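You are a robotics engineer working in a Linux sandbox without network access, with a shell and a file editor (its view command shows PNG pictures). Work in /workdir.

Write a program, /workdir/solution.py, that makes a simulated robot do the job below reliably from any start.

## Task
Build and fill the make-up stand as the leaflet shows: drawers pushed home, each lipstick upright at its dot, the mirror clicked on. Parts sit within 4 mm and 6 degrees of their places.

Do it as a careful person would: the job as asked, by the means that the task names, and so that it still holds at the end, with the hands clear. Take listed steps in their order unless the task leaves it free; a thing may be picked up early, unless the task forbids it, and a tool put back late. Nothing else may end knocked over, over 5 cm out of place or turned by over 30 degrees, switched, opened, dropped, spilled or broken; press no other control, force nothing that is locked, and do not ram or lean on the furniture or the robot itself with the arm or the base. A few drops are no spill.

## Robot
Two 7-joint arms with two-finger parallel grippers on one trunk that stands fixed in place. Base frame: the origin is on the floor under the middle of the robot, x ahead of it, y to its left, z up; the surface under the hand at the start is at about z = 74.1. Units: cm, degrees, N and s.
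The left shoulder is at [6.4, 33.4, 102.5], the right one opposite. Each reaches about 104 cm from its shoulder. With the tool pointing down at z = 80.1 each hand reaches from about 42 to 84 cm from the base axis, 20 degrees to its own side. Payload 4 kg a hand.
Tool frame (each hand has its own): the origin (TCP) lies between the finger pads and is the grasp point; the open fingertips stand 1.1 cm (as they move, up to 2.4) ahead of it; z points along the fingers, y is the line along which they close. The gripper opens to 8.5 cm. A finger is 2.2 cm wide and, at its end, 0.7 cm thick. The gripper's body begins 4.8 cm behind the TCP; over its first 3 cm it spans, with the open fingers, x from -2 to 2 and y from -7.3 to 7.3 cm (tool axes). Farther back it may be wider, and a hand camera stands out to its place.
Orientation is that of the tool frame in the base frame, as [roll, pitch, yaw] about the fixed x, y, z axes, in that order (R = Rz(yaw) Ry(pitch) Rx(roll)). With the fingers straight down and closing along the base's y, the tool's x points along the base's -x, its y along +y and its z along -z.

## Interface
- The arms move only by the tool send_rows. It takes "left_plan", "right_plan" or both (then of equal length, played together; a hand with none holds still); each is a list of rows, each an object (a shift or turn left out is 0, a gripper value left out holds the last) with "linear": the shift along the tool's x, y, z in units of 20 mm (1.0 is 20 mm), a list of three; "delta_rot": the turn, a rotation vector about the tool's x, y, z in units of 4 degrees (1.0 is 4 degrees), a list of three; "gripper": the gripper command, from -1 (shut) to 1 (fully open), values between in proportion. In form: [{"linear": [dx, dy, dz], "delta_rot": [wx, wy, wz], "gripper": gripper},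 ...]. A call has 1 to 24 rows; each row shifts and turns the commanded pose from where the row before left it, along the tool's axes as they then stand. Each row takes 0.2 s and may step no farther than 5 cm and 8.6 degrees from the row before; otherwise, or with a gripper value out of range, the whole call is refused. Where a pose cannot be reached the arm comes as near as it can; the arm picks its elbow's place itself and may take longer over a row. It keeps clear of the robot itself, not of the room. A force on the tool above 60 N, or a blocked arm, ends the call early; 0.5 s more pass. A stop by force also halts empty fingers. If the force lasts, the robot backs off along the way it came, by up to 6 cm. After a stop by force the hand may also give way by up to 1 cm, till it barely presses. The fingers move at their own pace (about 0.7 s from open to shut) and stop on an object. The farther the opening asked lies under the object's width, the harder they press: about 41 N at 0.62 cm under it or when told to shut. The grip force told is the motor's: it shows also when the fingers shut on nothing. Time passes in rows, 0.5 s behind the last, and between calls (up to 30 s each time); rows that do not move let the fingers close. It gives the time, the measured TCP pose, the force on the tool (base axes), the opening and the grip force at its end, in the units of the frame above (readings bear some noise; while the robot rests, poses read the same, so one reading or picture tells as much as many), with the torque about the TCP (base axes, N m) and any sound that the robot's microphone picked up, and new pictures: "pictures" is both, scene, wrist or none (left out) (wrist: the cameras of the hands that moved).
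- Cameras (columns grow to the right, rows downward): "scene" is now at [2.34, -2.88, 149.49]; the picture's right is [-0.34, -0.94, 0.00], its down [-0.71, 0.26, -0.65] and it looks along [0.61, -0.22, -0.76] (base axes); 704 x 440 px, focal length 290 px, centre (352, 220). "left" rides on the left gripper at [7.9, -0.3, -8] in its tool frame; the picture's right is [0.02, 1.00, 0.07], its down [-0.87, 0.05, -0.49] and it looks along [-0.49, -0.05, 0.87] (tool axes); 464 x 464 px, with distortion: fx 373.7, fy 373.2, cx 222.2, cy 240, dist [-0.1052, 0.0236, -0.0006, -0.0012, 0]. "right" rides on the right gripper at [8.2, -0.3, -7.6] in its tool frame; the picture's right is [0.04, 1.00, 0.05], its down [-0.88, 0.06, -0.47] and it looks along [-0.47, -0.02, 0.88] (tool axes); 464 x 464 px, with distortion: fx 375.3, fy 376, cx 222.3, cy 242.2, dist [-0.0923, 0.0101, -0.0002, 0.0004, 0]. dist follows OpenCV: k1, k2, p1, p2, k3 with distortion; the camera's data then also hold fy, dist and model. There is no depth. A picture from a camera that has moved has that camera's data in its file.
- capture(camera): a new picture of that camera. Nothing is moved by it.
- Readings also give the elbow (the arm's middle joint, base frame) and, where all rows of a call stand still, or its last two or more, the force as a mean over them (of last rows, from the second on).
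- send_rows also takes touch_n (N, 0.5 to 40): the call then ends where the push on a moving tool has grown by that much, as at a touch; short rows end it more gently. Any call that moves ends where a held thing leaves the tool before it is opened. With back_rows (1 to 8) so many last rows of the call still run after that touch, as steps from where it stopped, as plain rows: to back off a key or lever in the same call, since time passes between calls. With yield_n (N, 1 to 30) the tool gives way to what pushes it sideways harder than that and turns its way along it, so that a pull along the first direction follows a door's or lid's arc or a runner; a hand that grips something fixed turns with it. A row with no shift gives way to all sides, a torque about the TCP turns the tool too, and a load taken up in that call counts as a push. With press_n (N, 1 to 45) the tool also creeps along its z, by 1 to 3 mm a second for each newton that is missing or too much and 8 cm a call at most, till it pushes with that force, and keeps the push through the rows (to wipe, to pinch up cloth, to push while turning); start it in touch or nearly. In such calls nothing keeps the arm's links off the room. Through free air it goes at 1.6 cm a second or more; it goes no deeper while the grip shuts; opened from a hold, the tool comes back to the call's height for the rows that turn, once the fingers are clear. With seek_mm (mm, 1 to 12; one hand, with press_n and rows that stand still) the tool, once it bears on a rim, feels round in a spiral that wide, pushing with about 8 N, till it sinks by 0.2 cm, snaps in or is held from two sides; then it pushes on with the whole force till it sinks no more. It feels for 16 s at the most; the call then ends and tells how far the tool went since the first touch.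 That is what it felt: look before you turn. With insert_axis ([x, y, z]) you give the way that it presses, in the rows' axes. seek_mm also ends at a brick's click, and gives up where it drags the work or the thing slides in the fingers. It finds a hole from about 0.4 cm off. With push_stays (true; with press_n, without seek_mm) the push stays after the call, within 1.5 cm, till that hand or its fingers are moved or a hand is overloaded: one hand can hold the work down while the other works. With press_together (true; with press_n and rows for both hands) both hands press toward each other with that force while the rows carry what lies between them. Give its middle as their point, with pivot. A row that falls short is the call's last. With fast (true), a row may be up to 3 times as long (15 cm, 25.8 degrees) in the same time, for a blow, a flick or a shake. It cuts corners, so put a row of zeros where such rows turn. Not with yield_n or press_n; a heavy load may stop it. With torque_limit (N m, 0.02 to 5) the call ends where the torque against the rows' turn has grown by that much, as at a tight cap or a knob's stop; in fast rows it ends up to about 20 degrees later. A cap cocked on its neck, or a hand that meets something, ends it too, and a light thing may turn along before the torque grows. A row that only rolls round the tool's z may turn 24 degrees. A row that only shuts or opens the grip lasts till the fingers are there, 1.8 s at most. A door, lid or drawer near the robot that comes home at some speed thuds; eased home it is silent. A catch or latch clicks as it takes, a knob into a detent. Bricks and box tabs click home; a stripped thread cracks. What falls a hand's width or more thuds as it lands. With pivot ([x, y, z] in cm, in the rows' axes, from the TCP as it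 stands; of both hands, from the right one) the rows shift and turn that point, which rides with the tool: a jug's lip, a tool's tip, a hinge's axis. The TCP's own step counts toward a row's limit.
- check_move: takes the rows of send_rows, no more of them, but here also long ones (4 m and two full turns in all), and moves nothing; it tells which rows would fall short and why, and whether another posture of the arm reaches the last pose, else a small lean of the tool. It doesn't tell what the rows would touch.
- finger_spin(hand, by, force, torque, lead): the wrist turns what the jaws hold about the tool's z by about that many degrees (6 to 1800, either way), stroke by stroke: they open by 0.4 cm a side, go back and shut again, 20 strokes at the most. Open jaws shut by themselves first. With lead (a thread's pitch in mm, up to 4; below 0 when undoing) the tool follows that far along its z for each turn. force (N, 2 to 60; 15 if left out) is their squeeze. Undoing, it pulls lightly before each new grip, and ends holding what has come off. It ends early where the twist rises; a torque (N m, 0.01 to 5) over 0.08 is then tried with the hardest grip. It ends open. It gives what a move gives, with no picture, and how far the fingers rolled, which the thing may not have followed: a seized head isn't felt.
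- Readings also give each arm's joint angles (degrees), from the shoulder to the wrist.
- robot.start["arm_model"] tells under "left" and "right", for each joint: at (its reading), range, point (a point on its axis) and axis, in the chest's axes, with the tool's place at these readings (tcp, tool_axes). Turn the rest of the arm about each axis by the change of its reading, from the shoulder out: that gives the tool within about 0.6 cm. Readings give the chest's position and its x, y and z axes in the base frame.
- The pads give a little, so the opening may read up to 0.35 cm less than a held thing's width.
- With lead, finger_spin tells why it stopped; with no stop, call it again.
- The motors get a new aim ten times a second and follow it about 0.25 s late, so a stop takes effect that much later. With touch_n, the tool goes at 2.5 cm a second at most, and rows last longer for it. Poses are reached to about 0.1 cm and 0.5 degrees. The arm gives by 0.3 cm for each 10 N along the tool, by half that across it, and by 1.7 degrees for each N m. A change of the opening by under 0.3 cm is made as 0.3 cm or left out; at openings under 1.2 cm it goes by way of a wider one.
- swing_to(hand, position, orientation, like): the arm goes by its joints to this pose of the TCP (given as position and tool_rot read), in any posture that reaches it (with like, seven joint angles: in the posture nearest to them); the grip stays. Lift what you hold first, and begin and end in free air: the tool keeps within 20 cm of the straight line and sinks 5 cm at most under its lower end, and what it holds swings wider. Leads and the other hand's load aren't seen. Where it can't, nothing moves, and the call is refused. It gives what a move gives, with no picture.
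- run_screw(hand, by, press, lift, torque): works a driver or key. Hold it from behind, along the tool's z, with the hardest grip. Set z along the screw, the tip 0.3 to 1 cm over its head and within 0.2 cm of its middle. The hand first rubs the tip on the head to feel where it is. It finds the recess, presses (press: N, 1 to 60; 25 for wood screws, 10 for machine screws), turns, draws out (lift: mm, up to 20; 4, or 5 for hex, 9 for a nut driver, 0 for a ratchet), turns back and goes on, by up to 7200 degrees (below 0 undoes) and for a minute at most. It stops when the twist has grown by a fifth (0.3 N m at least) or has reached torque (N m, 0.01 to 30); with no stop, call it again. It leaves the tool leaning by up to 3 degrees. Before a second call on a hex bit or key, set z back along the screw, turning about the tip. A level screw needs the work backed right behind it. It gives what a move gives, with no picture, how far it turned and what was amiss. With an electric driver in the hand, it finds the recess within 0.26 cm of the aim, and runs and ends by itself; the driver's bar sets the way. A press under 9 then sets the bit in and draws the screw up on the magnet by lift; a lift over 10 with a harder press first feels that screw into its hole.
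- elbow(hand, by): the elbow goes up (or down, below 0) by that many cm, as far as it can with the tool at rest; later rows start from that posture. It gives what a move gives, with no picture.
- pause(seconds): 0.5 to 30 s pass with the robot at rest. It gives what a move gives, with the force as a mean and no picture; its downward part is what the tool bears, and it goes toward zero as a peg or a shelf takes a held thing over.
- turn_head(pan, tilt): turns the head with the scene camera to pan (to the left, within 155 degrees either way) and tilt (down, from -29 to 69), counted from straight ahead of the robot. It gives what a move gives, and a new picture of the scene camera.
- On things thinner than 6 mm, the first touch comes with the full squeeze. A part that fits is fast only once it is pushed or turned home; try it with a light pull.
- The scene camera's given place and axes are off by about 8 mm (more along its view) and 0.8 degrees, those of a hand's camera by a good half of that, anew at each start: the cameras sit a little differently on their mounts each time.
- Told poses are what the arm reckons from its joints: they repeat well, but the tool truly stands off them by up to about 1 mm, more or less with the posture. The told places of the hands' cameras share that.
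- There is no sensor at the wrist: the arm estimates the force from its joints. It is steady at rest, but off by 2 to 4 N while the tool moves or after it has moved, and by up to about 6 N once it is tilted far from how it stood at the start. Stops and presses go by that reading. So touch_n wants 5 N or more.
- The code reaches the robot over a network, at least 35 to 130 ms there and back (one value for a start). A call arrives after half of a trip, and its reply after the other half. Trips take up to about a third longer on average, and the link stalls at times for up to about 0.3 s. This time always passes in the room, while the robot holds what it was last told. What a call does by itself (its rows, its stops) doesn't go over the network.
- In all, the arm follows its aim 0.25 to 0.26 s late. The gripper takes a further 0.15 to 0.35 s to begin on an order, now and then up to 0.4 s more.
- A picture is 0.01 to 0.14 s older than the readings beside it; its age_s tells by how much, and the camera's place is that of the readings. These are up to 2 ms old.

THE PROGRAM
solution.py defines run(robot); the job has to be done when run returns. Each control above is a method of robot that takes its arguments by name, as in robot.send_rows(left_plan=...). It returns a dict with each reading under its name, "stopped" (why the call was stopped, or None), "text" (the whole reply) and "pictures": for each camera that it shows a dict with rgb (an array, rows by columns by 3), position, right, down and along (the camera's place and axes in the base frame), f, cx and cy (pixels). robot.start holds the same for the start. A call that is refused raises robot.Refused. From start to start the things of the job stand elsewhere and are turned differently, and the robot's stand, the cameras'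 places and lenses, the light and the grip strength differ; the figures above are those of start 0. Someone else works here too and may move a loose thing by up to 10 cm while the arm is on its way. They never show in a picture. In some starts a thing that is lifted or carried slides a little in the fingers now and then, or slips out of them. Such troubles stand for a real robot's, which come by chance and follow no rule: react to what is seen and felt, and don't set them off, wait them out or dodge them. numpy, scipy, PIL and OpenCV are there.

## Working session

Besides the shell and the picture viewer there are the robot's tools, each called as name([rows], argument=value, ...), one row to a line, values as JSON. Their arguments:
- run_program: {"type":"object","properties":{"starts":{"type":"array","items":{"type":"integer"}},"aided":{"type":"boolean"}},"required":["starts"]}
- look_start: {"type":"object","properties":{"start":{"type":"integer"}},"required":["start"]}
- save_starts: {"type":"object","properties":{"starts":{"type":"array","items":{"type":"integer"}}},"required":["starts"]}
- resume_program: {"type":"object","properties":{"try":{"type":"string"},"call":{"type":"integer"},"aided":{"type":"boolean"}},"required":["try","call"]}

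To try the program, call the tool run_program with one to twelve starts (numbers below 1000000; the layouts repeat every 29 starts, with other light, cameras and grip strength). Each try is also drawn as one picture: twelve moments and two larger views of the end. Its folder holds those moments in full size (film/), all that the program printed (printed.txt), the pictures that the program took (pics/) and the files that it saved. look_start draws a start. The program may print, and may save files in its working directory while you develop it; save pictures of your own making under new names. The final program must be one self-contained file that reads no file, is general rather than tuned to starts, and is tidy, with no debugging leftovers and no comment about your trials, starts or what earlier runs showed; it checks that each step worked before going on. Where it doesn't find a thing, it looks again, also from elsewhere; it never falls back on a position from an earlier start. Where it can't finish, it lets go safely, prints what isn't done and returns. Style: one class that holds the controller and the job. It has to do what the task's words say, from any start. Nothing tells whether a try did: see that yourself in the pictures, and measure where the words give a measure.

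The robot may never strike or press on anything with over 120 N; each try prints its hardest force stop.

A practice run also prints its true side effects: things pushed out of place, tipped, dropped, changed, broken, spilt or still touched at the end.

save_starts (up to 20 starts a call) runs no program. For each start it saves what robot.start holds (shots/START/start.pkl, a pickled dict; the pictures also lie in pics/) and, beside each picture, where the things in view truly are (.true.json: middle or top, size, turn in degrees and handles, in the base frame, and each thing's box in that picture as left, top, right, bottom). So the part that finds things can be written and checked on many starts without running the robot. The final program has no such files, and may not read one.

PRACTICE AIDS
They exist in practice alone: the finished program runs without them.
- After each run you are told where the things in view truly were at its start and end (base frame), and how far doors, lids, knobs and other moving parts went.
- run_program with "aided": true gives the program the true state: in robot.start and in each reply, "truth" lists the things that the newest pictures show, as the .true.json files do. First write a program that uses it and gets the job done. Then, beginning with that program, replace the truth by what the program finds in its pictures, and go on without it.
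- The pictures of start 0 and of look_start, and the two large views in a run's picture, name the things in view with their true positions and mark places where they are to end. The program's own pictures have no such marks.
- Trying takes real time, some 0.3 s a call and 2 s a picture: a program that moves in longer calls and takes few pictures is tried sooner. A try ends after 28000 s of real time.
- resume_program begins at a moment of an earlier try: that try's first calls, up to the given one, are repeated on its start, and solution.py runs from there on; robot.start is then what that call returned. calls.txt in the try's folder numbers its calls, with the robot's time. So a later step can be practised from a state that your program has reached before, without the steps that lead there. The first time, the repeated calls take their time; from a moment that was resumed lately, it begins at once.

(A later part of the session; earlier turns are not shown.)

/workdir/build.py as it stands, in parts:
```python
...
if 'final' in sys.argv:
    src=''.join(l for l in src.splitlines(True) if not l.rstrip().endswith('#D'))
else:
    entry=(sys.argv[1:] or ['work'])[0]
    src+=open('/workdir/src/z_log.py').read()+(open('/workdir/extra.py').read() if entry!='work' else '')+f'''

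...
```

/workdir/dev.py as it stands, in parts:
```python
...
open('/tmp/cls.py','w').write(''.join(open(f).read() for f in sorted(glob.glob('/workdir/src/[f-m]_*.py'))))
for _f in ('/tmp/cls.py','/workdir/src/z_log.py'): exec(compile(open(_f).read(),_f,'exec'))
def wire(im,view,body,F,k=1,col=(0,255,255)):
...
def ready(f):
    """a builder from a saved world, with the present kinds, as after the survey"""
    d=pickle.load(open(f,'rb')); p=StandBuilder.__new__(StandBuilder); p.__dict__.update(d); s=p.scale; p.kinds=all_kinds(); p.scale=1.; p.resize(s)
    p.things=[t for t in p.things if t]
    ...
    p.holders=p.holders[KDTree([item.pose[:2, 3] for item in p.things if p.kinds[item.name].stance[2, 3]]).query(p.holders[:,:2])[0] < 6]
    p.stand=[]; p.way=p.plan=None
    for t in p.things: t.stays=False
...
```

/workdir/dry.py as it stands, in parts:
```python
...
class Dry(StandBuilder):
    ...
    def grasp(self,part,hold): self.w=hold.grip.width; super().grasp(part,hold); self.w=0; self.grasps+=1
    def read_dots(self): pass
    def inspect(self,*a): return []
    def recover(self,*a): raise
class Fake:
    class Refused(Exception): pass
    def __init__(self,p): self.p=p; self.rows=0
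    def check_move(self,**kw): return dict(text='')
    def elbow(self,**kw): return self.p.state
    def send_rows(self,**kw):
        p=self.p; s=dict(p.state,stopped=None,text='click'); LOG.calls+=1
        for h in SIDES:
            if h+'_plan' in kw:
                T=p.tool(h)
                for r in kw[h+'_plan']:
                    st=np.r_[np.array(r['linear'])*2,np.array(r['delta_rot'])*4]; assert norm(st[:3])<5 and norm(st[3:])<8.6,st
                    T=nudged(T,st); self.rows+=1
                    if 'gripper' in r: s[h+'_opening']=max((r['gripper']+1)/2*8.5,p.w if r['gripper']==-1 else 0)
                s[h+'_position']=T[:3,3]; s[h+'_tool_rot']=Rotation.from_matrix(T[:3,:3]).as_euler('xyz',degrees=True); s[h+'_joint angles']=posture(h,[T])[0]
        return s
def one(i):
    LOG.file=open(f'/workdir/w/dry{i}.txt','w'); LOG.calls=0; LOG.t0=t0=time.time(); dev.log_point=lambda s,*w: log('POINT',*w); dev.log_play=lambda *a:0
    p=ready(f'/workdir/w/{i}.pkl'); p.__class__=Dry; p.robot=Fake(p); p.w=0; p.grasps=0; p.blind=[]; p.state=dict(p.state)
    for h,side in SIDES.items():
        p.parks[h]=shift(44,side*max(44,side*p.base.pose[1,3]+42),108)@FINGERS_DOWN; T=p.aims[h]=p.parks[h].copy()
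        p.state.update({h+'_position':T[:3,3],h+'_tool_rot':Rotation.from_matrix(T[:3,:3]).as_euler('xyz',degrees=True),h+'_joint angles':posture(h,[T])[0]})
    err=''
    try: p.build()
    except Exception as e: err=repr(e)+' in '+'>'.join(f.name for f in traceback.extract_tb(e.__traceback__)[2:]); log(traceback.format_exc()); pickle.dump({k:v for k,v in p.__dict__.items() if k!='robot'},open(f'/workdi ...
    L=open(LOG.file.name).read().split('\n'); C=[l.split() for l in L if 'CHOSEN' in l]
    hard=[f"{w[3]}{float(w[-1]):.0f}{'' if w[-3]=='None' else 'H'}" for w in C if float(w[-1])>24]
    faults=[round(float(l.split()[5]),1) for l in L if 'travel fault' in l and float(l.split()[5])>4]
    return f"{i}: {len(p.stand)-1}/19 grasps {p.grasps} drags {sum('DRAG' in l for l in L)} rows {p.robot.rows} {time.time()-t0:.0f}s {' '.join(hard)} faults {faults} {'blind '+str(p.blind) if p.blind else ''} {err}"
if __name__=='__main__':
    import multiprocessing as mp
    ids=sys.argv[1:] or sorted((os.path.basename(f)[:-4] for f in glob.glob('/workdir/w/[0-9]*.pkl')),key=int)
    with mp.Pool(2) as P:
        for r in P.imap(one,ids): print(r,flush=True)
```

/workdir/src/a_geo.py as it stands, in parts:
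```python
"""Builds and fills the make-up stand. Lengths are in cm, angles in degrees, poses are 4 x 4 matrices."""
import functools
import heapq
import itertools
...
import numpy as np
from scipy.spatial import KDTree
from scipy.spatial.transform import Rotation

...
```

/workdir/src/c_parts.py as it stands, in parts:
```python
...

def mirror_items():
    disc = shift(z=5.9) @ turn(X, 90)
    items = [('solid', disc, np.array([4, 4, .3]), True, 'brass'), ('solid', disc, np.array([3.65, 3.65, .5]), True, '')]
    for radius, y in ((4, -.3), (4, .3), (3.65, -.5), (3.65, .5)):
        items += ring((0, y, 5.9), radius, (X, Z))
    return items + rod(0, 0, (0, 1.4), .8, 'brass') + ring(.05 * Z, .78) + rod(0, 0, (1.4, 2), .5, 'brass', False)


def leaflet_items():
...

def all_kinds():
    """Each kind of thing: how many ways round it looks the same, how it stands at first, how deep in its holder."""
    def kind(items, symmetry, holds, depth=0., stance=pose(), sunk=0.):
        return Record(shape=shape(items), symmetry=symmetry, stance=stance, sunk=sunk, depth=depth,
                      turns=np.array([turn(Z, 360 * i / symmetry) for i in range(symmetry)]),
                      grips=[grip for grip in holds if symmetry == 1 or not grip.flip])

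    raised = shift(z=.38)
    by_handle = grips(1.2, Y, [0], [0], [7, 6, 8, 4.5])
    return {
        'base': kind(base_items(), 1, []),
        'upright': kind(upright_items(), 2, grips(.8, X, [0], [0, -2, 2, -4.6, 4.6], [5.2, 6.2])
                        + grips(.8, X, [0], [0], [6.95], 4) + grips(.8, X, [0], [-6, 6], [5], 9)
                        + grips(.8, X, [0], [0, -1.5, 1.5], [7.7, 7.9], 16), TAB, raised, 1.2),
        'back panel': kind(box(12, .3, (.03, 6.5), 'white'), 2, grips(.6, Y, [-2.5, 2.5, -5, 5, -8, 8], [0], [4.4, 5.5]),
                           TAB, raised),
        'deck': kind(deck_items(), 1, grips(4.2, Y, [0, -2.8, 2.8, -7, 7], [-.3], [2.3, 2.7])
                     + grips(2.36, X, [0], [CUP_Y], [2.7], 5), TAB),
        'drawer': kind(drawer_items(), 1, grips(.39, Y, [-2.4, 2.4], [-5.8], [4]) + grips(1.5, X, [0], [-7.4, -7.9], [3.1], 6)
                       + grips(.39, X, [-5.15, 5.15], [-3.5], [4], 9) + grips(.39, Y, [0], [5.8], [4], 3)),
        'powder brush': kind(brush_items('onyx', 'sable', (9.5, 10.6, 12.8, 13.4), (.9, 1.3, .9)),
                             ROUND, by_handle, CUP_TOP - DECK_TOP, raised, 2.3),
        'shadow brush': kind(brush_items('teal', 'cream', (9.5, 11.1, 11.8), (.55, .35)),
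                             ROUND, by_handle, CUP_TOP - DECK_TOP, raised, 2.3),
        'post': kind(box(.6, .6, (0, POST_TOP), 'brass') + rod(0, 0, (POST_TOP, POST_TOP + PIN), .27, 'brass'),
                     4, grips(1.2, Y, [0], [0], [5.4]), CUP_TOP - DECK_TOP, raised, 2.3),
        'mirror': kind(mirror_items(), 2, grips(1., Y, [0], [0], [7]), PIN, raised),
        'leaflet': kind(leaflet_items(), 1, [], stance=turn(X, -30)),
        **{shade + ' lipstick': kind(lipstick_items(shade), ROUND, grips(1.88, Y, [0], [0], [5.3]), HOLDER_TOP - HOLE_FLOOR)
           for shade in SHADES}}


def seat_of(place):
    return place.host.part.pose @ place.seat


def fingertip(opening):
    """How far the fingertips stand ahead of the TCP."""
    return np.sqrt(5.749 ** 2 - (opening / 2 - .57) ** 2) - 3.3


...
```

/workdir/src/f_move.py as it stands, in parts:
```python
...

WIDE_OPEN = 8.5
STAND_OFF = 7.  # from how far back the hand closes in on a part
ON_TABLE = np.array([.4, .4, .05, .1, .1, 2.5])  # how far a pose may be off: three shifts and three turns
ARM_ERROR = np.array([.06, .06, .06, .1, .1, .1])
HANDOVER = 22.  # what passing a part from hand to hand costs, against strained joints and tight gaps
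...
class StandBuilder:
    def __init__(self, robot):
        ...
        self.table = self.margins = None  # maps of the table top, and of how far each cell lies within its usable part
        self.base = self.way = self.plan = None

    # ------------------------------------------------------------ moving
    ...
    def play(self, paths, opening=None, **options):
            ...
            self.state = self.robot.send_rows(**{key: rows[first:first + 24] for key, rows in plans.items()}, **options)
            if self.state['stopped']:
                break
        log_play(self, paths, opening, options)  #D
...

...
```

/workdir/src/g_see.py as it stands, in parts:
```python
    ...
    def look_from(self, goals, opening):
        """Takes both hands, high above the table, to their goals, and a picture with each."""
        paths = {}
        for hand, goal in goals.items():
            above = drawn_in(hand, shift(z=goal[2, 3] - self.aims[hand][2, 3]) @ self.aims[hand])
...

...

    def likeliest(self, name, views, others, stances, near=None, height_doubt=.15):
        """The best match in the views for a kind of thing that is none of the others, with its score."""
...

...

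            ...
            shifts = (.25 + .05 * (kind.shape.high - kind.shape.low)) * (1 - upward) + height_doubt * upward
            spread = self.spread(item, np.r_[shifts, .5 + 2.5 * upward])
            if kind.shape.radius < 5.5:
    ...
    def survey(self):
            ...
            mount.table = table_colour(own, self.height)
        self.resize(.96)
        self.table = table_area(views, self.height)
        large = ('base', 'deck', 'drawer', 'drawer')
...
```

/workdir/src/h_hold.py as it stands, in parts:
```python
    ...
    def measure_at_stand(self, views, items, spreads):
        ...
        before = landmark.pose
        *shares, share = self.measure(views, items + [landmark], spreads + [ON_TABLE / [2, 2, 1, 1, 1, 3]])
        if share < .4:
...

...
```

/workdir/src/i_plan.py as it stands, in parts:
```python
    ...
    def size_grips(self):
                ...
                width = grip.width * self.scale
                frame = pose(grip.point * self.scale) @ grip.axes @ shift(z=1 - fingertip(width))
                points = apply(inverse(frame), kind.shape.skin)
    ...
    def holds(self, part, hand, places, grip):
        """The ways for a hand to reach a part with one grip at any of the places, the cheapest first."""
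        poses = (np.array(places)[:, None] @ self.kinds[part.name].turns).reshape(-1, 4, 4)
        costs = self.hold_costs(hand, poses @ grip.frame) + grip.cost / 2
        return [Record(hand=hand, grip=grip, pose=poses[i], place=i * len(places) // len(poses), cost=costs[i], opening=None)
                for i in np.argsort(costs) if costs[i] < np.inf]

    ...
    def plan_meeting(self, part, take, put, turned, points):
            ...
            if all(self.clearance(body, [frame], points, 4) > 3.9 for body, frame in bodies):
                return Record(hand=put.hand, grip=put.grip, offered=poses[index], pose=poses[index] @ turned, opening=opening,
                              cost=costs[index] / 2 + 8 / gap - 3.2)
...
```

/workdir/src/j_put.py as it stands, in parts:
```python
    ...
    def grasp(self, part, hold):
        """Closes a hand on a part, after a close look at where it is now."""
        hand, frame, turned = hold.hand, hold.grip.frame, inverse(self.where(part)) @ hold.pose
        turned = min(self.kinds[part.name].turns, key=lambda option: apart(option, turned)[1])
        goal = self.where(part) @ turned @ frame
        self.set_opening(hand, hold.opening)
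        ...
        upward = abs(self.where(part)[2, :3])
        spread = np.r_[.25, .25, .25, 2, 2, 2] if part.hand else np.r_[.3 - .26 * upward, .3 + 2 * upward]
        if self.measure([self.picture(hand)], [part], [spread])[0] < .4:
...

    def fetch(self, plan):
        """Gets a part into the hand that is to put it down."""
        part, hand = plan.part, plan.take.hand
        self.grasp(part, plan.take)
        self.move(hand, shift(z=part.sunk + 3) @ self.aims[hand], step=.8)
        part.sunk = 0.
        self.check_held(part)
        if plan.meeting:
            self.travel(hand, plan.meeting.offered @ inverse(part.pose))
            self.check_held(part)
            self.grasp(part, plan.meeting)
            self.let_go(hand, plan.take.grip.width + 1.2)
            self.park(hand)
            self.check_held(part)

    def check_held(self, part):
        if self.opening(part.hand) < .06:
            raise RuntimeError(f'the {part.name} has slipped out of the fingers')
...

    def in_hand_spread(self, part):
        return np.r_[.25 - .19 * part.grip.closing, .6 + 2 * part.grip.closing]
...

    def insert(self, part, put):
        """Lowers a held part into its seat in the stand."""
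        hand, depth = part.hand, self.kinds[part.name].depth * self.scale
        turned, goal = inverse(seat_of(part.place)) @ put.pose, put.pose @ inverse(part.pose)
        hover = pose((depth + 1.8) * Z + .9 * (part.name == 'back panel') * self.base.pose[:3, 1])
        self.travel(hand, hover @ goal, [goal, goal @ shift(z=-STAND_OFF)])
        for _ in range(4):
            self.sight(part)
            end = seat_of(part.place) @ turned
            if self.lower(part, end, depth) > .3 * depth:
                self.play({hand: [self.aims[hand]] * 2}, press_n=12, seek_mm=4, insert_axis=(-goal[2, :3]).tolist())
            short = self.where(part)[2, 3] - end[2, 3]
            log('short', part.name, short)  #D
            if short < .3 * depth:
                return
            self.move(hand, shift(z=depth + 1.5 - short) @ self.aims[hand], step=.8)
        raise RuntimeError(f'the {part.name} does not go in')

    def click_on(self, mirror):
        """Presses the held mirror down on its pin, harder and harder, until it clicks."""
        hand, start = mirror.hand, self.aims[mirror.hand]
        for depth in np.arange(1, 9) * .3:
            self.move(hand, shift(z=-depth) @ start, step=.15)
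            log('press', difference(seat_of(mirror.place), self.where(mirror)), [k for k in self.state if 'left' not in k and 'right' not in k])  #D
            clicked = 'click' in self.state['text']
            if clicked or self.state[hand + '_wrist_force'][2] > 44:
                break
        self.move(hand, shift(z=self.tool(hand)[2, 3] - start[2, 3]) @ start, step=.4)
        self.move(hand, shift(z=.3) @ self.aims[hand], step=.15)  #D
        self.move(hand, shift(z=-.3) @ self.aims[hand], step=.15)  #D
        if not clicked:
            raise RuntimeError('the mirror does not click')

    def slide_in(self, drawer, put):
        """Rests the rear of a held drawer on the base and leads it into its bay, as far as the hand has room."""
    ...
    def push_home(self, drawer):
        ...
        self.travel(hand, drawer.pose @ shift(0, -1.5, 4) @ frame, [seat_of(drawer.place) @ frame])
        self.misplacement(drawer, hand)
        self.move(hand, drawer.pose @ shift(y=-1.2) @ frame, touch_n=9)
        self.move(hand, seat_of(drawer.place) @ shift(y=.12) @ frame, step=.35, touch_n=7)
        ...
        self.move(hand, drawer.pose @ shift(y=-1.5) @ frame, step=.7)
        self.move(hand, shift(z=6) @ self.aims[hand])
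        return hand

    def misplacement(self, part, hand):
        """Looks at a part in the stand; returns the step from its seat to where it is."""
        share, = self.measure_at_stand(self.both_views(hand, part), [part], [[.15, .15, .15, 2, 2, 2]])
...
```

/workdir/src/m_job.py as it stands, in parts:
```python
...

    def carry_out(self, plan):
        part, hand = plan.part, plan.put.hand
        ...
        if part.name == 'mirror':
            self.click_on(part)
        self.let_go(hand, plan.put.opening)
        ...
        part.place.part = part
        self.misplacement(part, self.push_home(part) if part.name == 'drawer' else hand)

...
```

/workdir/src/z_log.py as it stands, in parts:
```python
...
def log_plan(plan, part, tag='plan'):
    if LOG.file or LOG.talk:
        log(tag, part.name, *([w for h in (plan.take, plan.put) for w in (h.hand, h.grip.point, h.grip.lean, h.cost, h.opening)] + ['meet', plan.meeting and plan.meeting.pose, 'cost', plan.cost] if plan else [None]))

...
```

View /workdir/v/a.jpg

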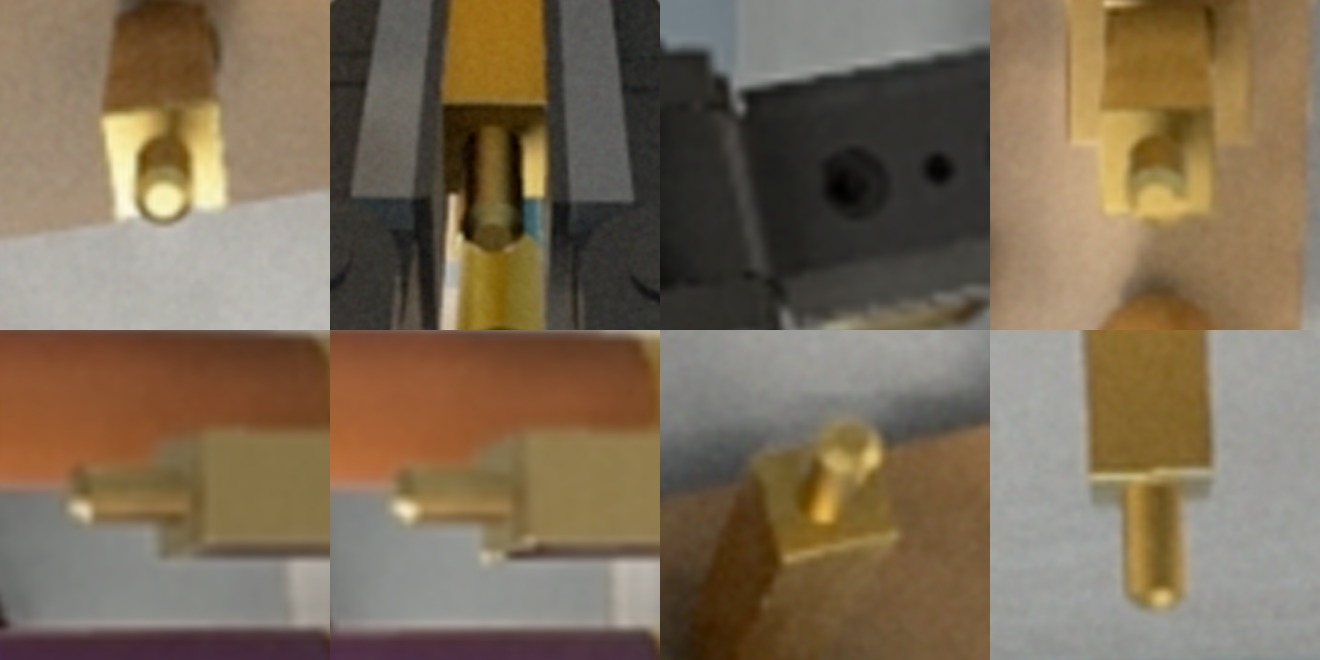

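```bash
cd /workdir && cat > /tmp/e.py <<'E'
import sys; sys.path.insert(0,'/workdir')
from sub import *
redef('c','mirror_items','''
def mirror_items():
    disc = shift(z=5.65) @ turn(X, 90)
    items = [('solid', disc, np.array([4, 4, .42]), True, 'brass'), ('solid', disc, np.array([3.7, 3.7, .6]), True, '')]
    for radius, y in ((4, -.42), (4, .42), (3.7, -.6), (3.7, .6)):
        items += ring((0, y, 5.65), radius, (X, Z))
    return items + rod(0, 0, (0, 1.7), .86, 'brass') + ring(.05 * Z, .84)
''')
redef('c','grips','''
def grips(width, closing, xs, ys, zs, cost=0., leans=range(-60, 61, 10), reach=1.):
    """Ways to hold a part: the fingers close along an axis, lean about it and reach so far past one of the points."""
    return [Record(width=width, closing=closing, point=np.array(point, float), lean=lean, flip=flip, reach=reach,
                   cost=cost + .6 * norm(np.abs(point) - np.abs([xs[0], ys[0], zs[0]])),
                   axes=aligning(Y, closing) @ turn(Y, lean) @ FINGERS_DOWN @ turn(Z, flip))
            for point in itertools.product(xs, ys, zs) for flip in (0, 180) for lean in leans]


def low_grips(width, closing, xs, ys, zs, height, downs=(-90, 90)):
    """Grips for a fallen part, whose points lie at that height above the table; at the leans in downs the tool points down."""
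    return [grip for down in downs for tilt in (0, -15, 15, -30, 30) for slope in [np.radians(abs(tilt))]
            for grip in grips(width, closing, xs, ys, zs, 8 + .15 * abs(tilt) / height, [down + tilt],
                              (.95 * height - .14 - 1.1 * np.sin(slope)) / np.cos(slope))]
''')
redef('c','all_kinds','''
def all_kinds():
    """Each kind of thing: how many ways round it looks the same, its grips, the depth of its seat, the ways in which it
    may fall, and how high it stands at first and how deep in its holder."""
    def kind(items, symmetry, holds=(), depth=0., falls=(turn(X, 90),), stance=pose(), sunk=0.):
        return Record(shape=shape(items), symmetry=symmetry, stance=stance, sunk=sunk, depth=depth, falls=falls,
                      turns=np.array([turn(Z, 360 * i / symmetry) for i in range(symmetry)]),
                      grips=[grip for grip in holds if symmetry == 1 or grip.closing[2] or not grip.flip])

    raised, cup = shift(z=.38), CUP_TOP - DECK_TOP
    upright = (grips(.8, X, [0], [0, -2, 2, -4.6, 4.6], [5.2, 6.2]) + grips(.8, X, [0], [0], [6.95], 4)
               + grips(.8, X, [0], [-6, 6], [5], 9) + grips(.8, X, [0], [0, -1.5, 1.5], [7.7, 7.9], 16)
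               + low_grips(STOREY, Z, [0], [-4.2, 4.2], [TAB + STOREY / 2], .4))
    panel = grips(.6, Y, [-2.5, 2.5, -5, 5, -8, 8], [0], [4.4, 5.5]) + low_grips(6.47, Z, [0, -4, 4, -8, 8], [0], [3.27], .3, [0])
    deck = grips(4.2, Y, [0, -2.8, 2.8, -7, 7], [-.3], [2.3, 2.7]) + grips(2.36, X, [0], [CUP_Y], [2.7], 5)
    drawer = (grips(.39, Y, [-2.4, 2.4], [-5.8], [4]) + grips(.39, Y, [0], [5.8], [4], 3)
              + grips(.39, X, [-5.15, 5.15], [-3.5], [4], 9) + grips(1.5, X, [0], [-7.4, -7.9], [3.1], 6, range(-30, 211, 15))
              + grips(2.05, Z, [0], [-7.4], [3.08], 9, range(-90, 91, 30)))
    brush = grips(1.2, Y, [0], [0], [7, 6, 8, 4.5]) + low_grips(1.2, Y, [0], [0], [7, 3.5], .6)
    post = grips(1.2, Y, [0], [0], [5.4]) + low_grips(1.2, Y, [0], [0], [5.4, 2], .6)
    mirror = grips(1.2, Y, [0], [0], [6.7]) + low_grips(1.72, X, [0], [0], [.2], .86)
    lipstick = grips(1.88, Y, [0], [0], [5.3]) + low_grips(1.88, Y, [0], [0], [5.3, 1.8], .94)
    return {
        'base': kind(base_items(), 1, falls=()),
        'upright': kind(upright_items(), 2, upright, TAB, [turn(Y, 90)], raised, 1.2),
        'back panel': kind(box(12, .3, (.03, 6.5), 'white'), 2, panel, TAB, stance=raised),
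        'deck': kind(deck_items(), 1, deck, TAB, ()),
        'drawer': kind(drawer_items(), 1, drawer, falls=[turn(X, -90), turn(Y, 90), turn(Y, -90), turn(X, 180)]),
        'powder brush': kind(brush_items('onyx', 'sable', (9.5, 10.6, 12.8, 13.4), (.9, 1.3, .9)),
                             ROUND, brush, cup, [turn(X, 87)], raised, 2.3),
        'shadow brush': kind(brush_items('teal', 'cream', (9.5, 11.1, 11.8), (.55, .35)), ROUND, brush, cup, stance=raised, sunk=2.3),
        'post': kind(box(.6, .6, (0, POST_TOP), 'brass') + rod(0, 0, (POST_TOP, POST_TOP + PIN), .29, 'brass'),
                     4, post, cup, stance=raised, sunk=2.3),
        'mirror': kind(mirror_items(), 2, mirror, PIN, [turn(X, 92)], shift(z=.9)),
        'leaflet': kind(leaflet_items(), 1, falls=(), stance=turn(X, -30)),
        **{shade + ' lipstick': kind(lipstick_items(shade), ROUND, lipstick, HOLDER_TOP - HOLE_FLOOR) for shade in SHADES}}


def resting(body, turned):
    """The pose in which a shape, so turned, lies on the floor of its frame."""
    corners = apply(turned, body.corners)
    return shift(*-apply(turned, body.centre)[:2], -corners[..., 2].min()) @ turned
''')
sub('i',"shift(z=1 - fingertip(width))","shift(z=grip.reach - fingertip(width))")
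sub('f',"""        self.base = self.way = self.plan = None
""","""        self.lost = []  # things that have to be found again
        self.heard = ''
        self.base = self.way = self.plan = None
""")
sub('f',"""            if self.state['stopped']:
                break""","""            self.heard += str(self.state.get('heard', ''))
            if self.state['stopped']:
                break""")
sub('g',"""        paths = {}
        for hand, goal in goals.items():""","""        paths, goals = {}, {hand: goal for hand, goal in goals.items() if not self.held(hand)}
        for hand, goal in goals.items():""")
sub('g','"""Takes both hands, high','"""Takes the free hands, high')
sub('g',"spread = self.spread(item, np.r_[shifts, .5 + 2.5 * upward])","spread = self.spread(item, np.r_[shifts, tilt_doubt * (1 - upward) + 3 * upward])")
sub('g',"height_doubt=.15):","height_doubt=.15, tilt_doubt=.5):")
sub('j',"np.r_[.3 - .26 * upward, .3 + 2 * upward]","np.r_[.2 - .16 * upward, .3 + 2 * upward]")
redef('j','fetch','''
    def fetch(self, plan):
        """Gets a part into the hand that is to put it down."""
        part, hand = plan.part, plan.take.hand
        if not part.hand:
            self.grasp(part, plan.take)
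            self.move(hand, shift(z=part.sunk + 3) @ self.aims[hand], step=.8)
            part.sunk = 0.
            self.check_held(part)
        if part.hand != plan.put.hand:
            self.travel(hand, plan.meeting.offered @ inverse(part.pose))
            self.measure(self.both_views(hand, part), [part], [self.in_hand_spread(part)])
            self.grasp(part, plan.meeting)
            self.let_go(hand, plan.take.grip.width + 1.2)
            self.park(hand)
            self.check_held(part)
''')
redef('j','in_hand_spread','''
    def in_hand_spread(self, part, doubt=1):
        """How far a part may have slid and turned between the pads."""
        closing = part.grip.closing
        return np.r_[.06 + .35 * doubt * (1 - closing), .6 + 3 * doubt * closing]
''')
redef('j','sight','''
    def sight(self, part, doubt):
        """Measures a held part against the stand, and the mirror also against its post; tells whether it was made out."""
        self.check_held(part)
        items, spreads, before = [part], [self.in_hand_spread(part, doubt)], part.pose
        if part.name == 'mirror':
            items, spreads = items + [part.place.host.part], spreads + [[.08, .08, .05, 1, 1, 1.5]]
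        seen = self.measure_at_stand(self.both_views(part.hand, part, 3.5), items, spreads)[0] > .45
        part.pose = part.pose if seen else before
        return seen
''')
redef('j','insert','''
    def insert(self, part, put):
        """Lowers a held part into its seat in the stand."""
        hand, depth = part.hand, self.kinds[part.name].depth * self.scale
        goal = seat_of(part.place) @ put.turned @ inverse(part.pose)
        hover = pose((depth + 1.8) * Z + .9 * (part.name == 'back panel') * self.base.pose[:3, 1])
        self.travel(hand, hover @ goal, [goal, goal @ shift(z=-STAND_OFF)])
        for doubt in (1, 2, 3, 2):
            if self.sight(part, doubt):
                end = seat_of(part.place) @ put.turned
                if self.lower(part, end, depth) > .3:
                    self.play({hand: [self.aims[hand]] * 2}, press_n=12, seek_mm=4, insert_axis=(-goal[2, :3]).tolist())
                self.check_held(part)
                short = self.where(part)[2, 3] - end[2, 3]
                log('short', part.name, short)  #D
                if short < .3:
                    return
                self.move(hand, shift(z=depth + 1.8 - short) @ self.aims[hand], step=.8)
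                self.aims[hand] = self.tool(hand)
        raise RuntimeError(f'the {part.name} does not go in')
''')
redef('j','click_on','''
    def click_on(self, mirror):
        """Presses the held mirror down on its pin, harder and harder, until it is heard to click."""
        hand, start = mirror.hand, self.aims[mirror.hand]

        def clicked():
            return 'snap' in self.heard or 'click' in self.heard

        for _ in range(8):
            if clicked() or self.move(hand, shift(z=-.3) @ self.aims[hand], step=.15) or self.state[hand + '_wrist_force'][2] > 40:
                break
        log('press', difference(seat_of(mirror.place), self.where(mirror)), self.state[hand + '_wrist_force'], self.heard)  #D
        self.move(hand, shift(z=self.tool(hand)[2, 3] - start[2, 3] + 3 * (not clicked())) @ start, step=.4)
        if not clicked():
            raise RuntimeError('the mirror does not click')
''')
redef('j','misplacement','''
    def look_over(self, part, hand):
        """Measures a part that has been let go in the stand."""
        if self.measure_at_stand(self.both_views(hand, part), [part], [IN_STAND])[0] < .4:
            raise RuntimeError(f'the {part.name} is not in its place')
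        log('PLACED', part.name, self.misplacement(part))  #D

    def misplacement(self, part):
        """The step from where a part's middle belongs to where it is."""
        seat, middle = seat_of(part.place), pose(part.shape.centre)
        nearest = min(part.pose @ self.kinds[part.name].turns, key=lambda frame: apart(frame, seat)[1])
        return self.spread(part, difference(seat @ middle, nearest @ middle))

    def seated(self, part):
        step = self.misplacement(part)
        return norm(step[:3]) < .36 and norm(step[3:]) < 5
''')
sub('j',"        self.misplacement(drawer, hand)\n","        self.look_over(drawer, hand)\n")
sub('j',"""        self.move(hand, shift(z=6) @ self.aims[hand])
        return hand
""","""        self.move(hand, shift(z=6) @ self.aims[hand])
        self.look_over(drawer, hand)
        if not self.seated(drawer):
            raise RuntimeError('the drawer is not home')
""")
sub('f',"ARM_ERROR =","IN_STAND = np.array([.15, .15, .15, 2, 2, 2])\nARM_ERROR =")
sub('h',"""        *shares, share = self.measure(views, items + [landmark], spreads + [ON_TABLE / [2, 2, 1, 1, 1, 3]])""",
"""        *shares, share = self.measure(views, items + [landmark], spreads + [ON_TABLE / [2, 2, 1, 1, 1, 3]])""")
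sub('i',"""        poses = (np.array(places)[:, None] @ self.kinds[part.name].turns).reshape(-1, 4, 4)""","""        turns = self.kinds[part.name].turns
        poses = (np.array(places)[:, None] @ turns).reshape(-1, 4, 4)""")
sub('i',"""place=i * len(places) // len(poses), cost=costs[i], opening=None)
""","""place=i // len(turns), turned=turns[i % len(turns)], cost=costs[i])
""")
sub('i',"offered=poses[index], pose=poses[index] @ turned, opening","offered=poses[index], turned=turned, opening")
sub('src/z_log.py',"plan.meeting.pose","plan.meeting.offered")
sub('j',"""        hand, frame, turned = hold.hand, hold.grip.frame, inverse(self.where(part)) @ hold.pose
        turned = min(self.kinds[part.name].turns, key=lambda option: apart(option, turned)[1])
""","""        hand, frame, turned = hold.hand, hold.grip.frame, hold.turned
""")
s=open('/workdir/src/m_job.py').read(); s=s[:s.index('    def carry_out')]+'''    def read_dots(self):
        """Gives each hole in the holder to the lipstick whose colour its dot has."""
        deck, places = self.landmark(), [place for place in self.places if place.name.endswith('lipstick')]
        dots = np.array([(x, DOT_Y, HOLDER_TOP) for x in HOLES]) * self.scale
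        middles, spreads = np.array([COLOURS[shade] for shade in SHADES]).transpose(1, 0, 2)
        views = self.look_round(apply(deck.pose, dots.mean(0)), 30, 2)
        self.measure_at_stand(views, [], [])
        misfit = np.zeros((len(dots), len(SHADES)))
        for view in views:
            points = apply(deck.pose, dots)
            found = sample(tones(view), project(view, camera_of(view), points))
            misfit += visible(view, points, self.things)[:, None] * norm((found[:, None] - middles) / spreads, axis=2)
        if not misfit.all():
            raise RuntimeError('the dots are not all in sight')
        for place, shade in zip(places, linear_sum_assignment(misfit)[1]):
            place.name = SHADES[shade] + ' lipstick'
        log('DOTS', [place.name[:4] for place in places], np.diag(misfit), (misfit + 99 * np.eye(6)).min(1))  #D
        self.dots_read = True

    def carry_out(self, plan):
        part, hand = plan.part, plan.put.hand
        self.fetch(plan)
        if not part.place:
            return self.set_down(part, plan.put)
        self.heard = ''
        (self.slide_in if part.name == 'drawer' else self.insert)(part, plan.put)
        if part.name == 'mirror':
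            self.click_on(part)
        self.let_go(hand, plan.put.opening)
        try:
            if part.name != 'drawer':
                self.look_over(part, hand)
                if not self.seated(part):
                    raise RuntimeError(f'the {part.name} does not sit right')
        finally:
            self.stand.append(part)
            part.place.part = part

    def open_drawers(self):
        return [part for part in self.stand if part.name == 'drawer' and not self.seated(part)]

    def advance(self):
        """Does the next piece of the work."""
        if not any(map(self.held, SIDES)):
            self.plan = None
            if self.open_drawers():
                return self.push_home(self.open_drawers()[0])
            if self.landmark() is not self.base and not self.dots_read:
                return self.read_dots()
            if len(self.stand) == 2 and not self.way:
                self.way = self.plan_stand()
            rest = (self.way or [])[1:]
            blockers = list(filter(self.movable, self.in_the_way(self.floor_plan(), rest, FOOTPRINT, 1.3)))
            if rest and not blockers:
                return self.drag()
            self.plan = self.plan_aside(blockers[0]) if rest else self.plan_step()
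        self.carry_out(self.plan)

    # ------------------------------------------------------------ mishaps

    def still_there(self, item, views):
        """Whether a thing is about where it was, if need be by a closer look; brings its pose up to date."""
        before, upward = item.pose, abs(item.pose[2, :3])
        for closer in (False, True):
            views = self.look_round(apply(before, item.shape.centre), 22 + item.shape.radius, 2) if closer else views
            result = fit(item, views, self.spread(item, np.r_[.25 - .15 * upward, 1 + upward]), self.things)
            log('still', item.name, result.support, result.amount, difference(before, item.pose))  #D
            if result.support > .5 and result.amount > 15 or closer and result.amount < 15:
                return True
            item.pose = before
        return False

    def take_out(self, item):
        """Notes that a thing has no place in the stand."""
        self.stand = [part for part in self.stand if part is not item]
        for place in self.places:
            place.part = None if place.part is item else place.part

    def lose(self, item):
        item.pose, item.hand = self.where(item), None
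        self.take_out(item)
        self.things = [other for other in self.things if other is not item]
        self.lost.append(item)

    def inspect_stand(self, views):
        """Checks that the stand is where it was, and that each part on top or in front sits in its place."""
        landmark = self.landmark()
        before = landmark.pose
        close = self.look_round(before[:3, 3] + 3 * Z, 36, 4)
        views += close
        if not self.still_there(landmark, close):
            known, self.things = self.things, [item for item in self.things if all(item is not part for part in self.stand)]
            try:
                landmark.pose = self.find(landmark.name, views, before[:3, 3], [(shift(z=before[2, 3] - self.height), 0.)]).pose
            finally:
                self.things = known
        for part in self.stand:
            part.pose = part.pose if part is landmark else landmark.pose @ inverse(before) @ part.pose
        for part in self.stand[[part is landmark for part in self.stand].index(True) + 1:][::-1]:
            if not self.still_there(part, close):
                self.lose(part)
            elif not self.seated(part) and part.name not in ('drawer', 'mirror'):
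                log('UNSEATED', part.name, self.misplacement(part))  #D
                self.take_out(part)

    def take_stock(self):
        """Looks at the whole table again after a mishap, and finds what has fallen or has been moved."""
        for hand in SIDES:
            for item in self.held(hand) if self.opening(hand) < .06 else ():
                self.lose(item)
        for hand in sorted(SIDES, key=lambda side: len(self.held(side))):
            self.park(hand)
        views = self.sweep()
        self.inspect_stand(views)
        for item in self.loose():
            if item.name != 'leaflet' and not self.still_there(item, views):
                self.lose(item)
        while self.lost:
            item, kind = self.lost[0], self.kinds[self.lost[0].name]
            near = np.r_[apply(item.pose, item.shape.centre)[:2], self.height + 2]
            views += self.look_round(near, 32, 3)
            stances = [(kind.stance, kind.sunk)] + [(resting(kind.shape, fall), 0.) for fall in kind.falls]
            found = self.find(item.name, views, near, stances, height_doubt=.4, tilt_doubt=4)
            log('REFOUND', found.name, found.pose)  #D
            log_fit(self, 'refound', views[-3:], [found])  #D
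            self.lost.pop(0)
        if self.way and len(self.way) > 1:
            self.way = None

    def lay_down(self, hand):
        """Lays what a hand holds on a free spot of the table."""
        cells = GRID_ORIGIN + CELL * np.argwhere(self.margins > 8)
        room = np.minimum(KDTree(self.obstacles()[:, :2]).query(cells)[0], 14)
        spot = cells[np.argmax(room - .3 * abs(norm(cells - shoulder(hand)[:2], axis=1) - 52))]
        above = pose(np.r_[spot, self.height + 22], self.aims[hand][:3, :3])
        self.travel(hand, above)
        self.move(hand, shift(z=-20) @ above, step=.5, touch_n=7)
        item, = self.held(hand)
        self.let_go(hand, self.opening(hand) + 2)
        self.lose(item)

    def work(self):
        """Goes on with the job from wherever it stands."""
        if not self.stand:
            self.survey()
            self.size_grips()
            self.stand = [self.base]
            self.lay_out_places()
        while self.open_places() or self.open_drawers():
            log_point(self, len(self.stand))  #D
            self.advance()
        log_point(self, 'end')  #D
        self.inspect_stand([])
        log('FINAL', *[w for part in self.stand[1:] for w in (part.name[:4], round(norm(self.misplacement(part)[:3]), 2), round(norm(self.misplacement(part)[3:])))])  #D
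        if self.open_places() or self.open_drawers():
            raise RuntimeError('a part has left its place')

    def run(self):
        troubles = (RuntimeError, LookupError, ValueError, self.robot.Refused)
        for attempt in range(ATTEMPTS):
            try:
                if attempt and self.stand:
                    self.take_stock()
                self.work()
                break
            except troubles as trouble:
                print(f'Mishap: {trouble}.')
                log('MISHAP', trouble, '>'.join(f.name for f in traceback.extract_tb(trouble.__traceback__)[1:])); log_point(self, 'mishap')  #D
                if self.plan:
                    self.plan.take.grip.cost += 4
        for hand in SIDES:
            with contextlib.suppress(*troubles):
                if self.held(hand):
                    self.lay_down(hand)
            with contextlib.suppress(*troubles):
                self.park(hand)
        undone = [item.name for item in self.open_drawers() + self.open_places()] if self.stand else ['the whole stand']
        print('Not done: ' + ', '.join(undone) + '.' if undone else 'The stand is built and filled.')
'''
open('/workdir/src/m_job.py','w').write(s)
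sub('f',"        self.heard = ''\n","        self.heard, self.dots_read = '', False\n")
sub('f',"WIDE_OPEN = 8.5\n","ATTEMPTS = 4\nWIDE_OPEN = 8.5\n")
sub('a',"import functools\n","import contextlib\nimport functools\n")
sub('a',"from scipy.spatial import KDTree\n","from scipy.optimize import linear_sum_assignment\nfrom scipy.spatial import KDTree\n")
sub('g',"        self.resize(.96)\n","        self.resize(.96 / self.scale)\n        self.things = []\n")
sub('build.py',"(sys.argv[1:] or ['work'])[0]","(sys.argv[1:] or ['run'])[0]")
sub('build.py',"entry!='work'","entry!='run'")
sub('build.py',"if not l.rstrip().endswith('#D'))","if not l.rstrip().endswith('#D'))+'\\n\\ndef run(robot):\\n    StandBuilder(robot).run()\\n'")
sub('dry.py',"    def read_dots(self): pass\n    def inspect(self,*a): return []\n    def recover(self,*a): raise\n","    def read_dots(self): self.dots_read=True\n    def inspect_stand(self,*a): pass\n")
sub('dry.py',"text='click'","text='',heard='snap'")
sub('dry.py',"try: p.build()","try: p.work()")
sub('dev.py',"p.way=p.plan=None","p.way=p.plan=None; p.lost=[]; p.heard=''; p.dots_read=False")
E
python /tmp/e.py && python build.py && timeout 560 python dry.py 9 14
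```

```text
2064 lines
9: 2/19 grasps 3 drags 1 rows 219 15s  faults []  RuntimeError('no hand can bring the upright to its place') in advance>plan_step
14: 5/19 grasps 7 drags 1 rows 735 28s  faults []  TypeError("StandBuilder.sight() missing 1 required positional argument: 'doubt'") in advance>carry_out>slide_in
```

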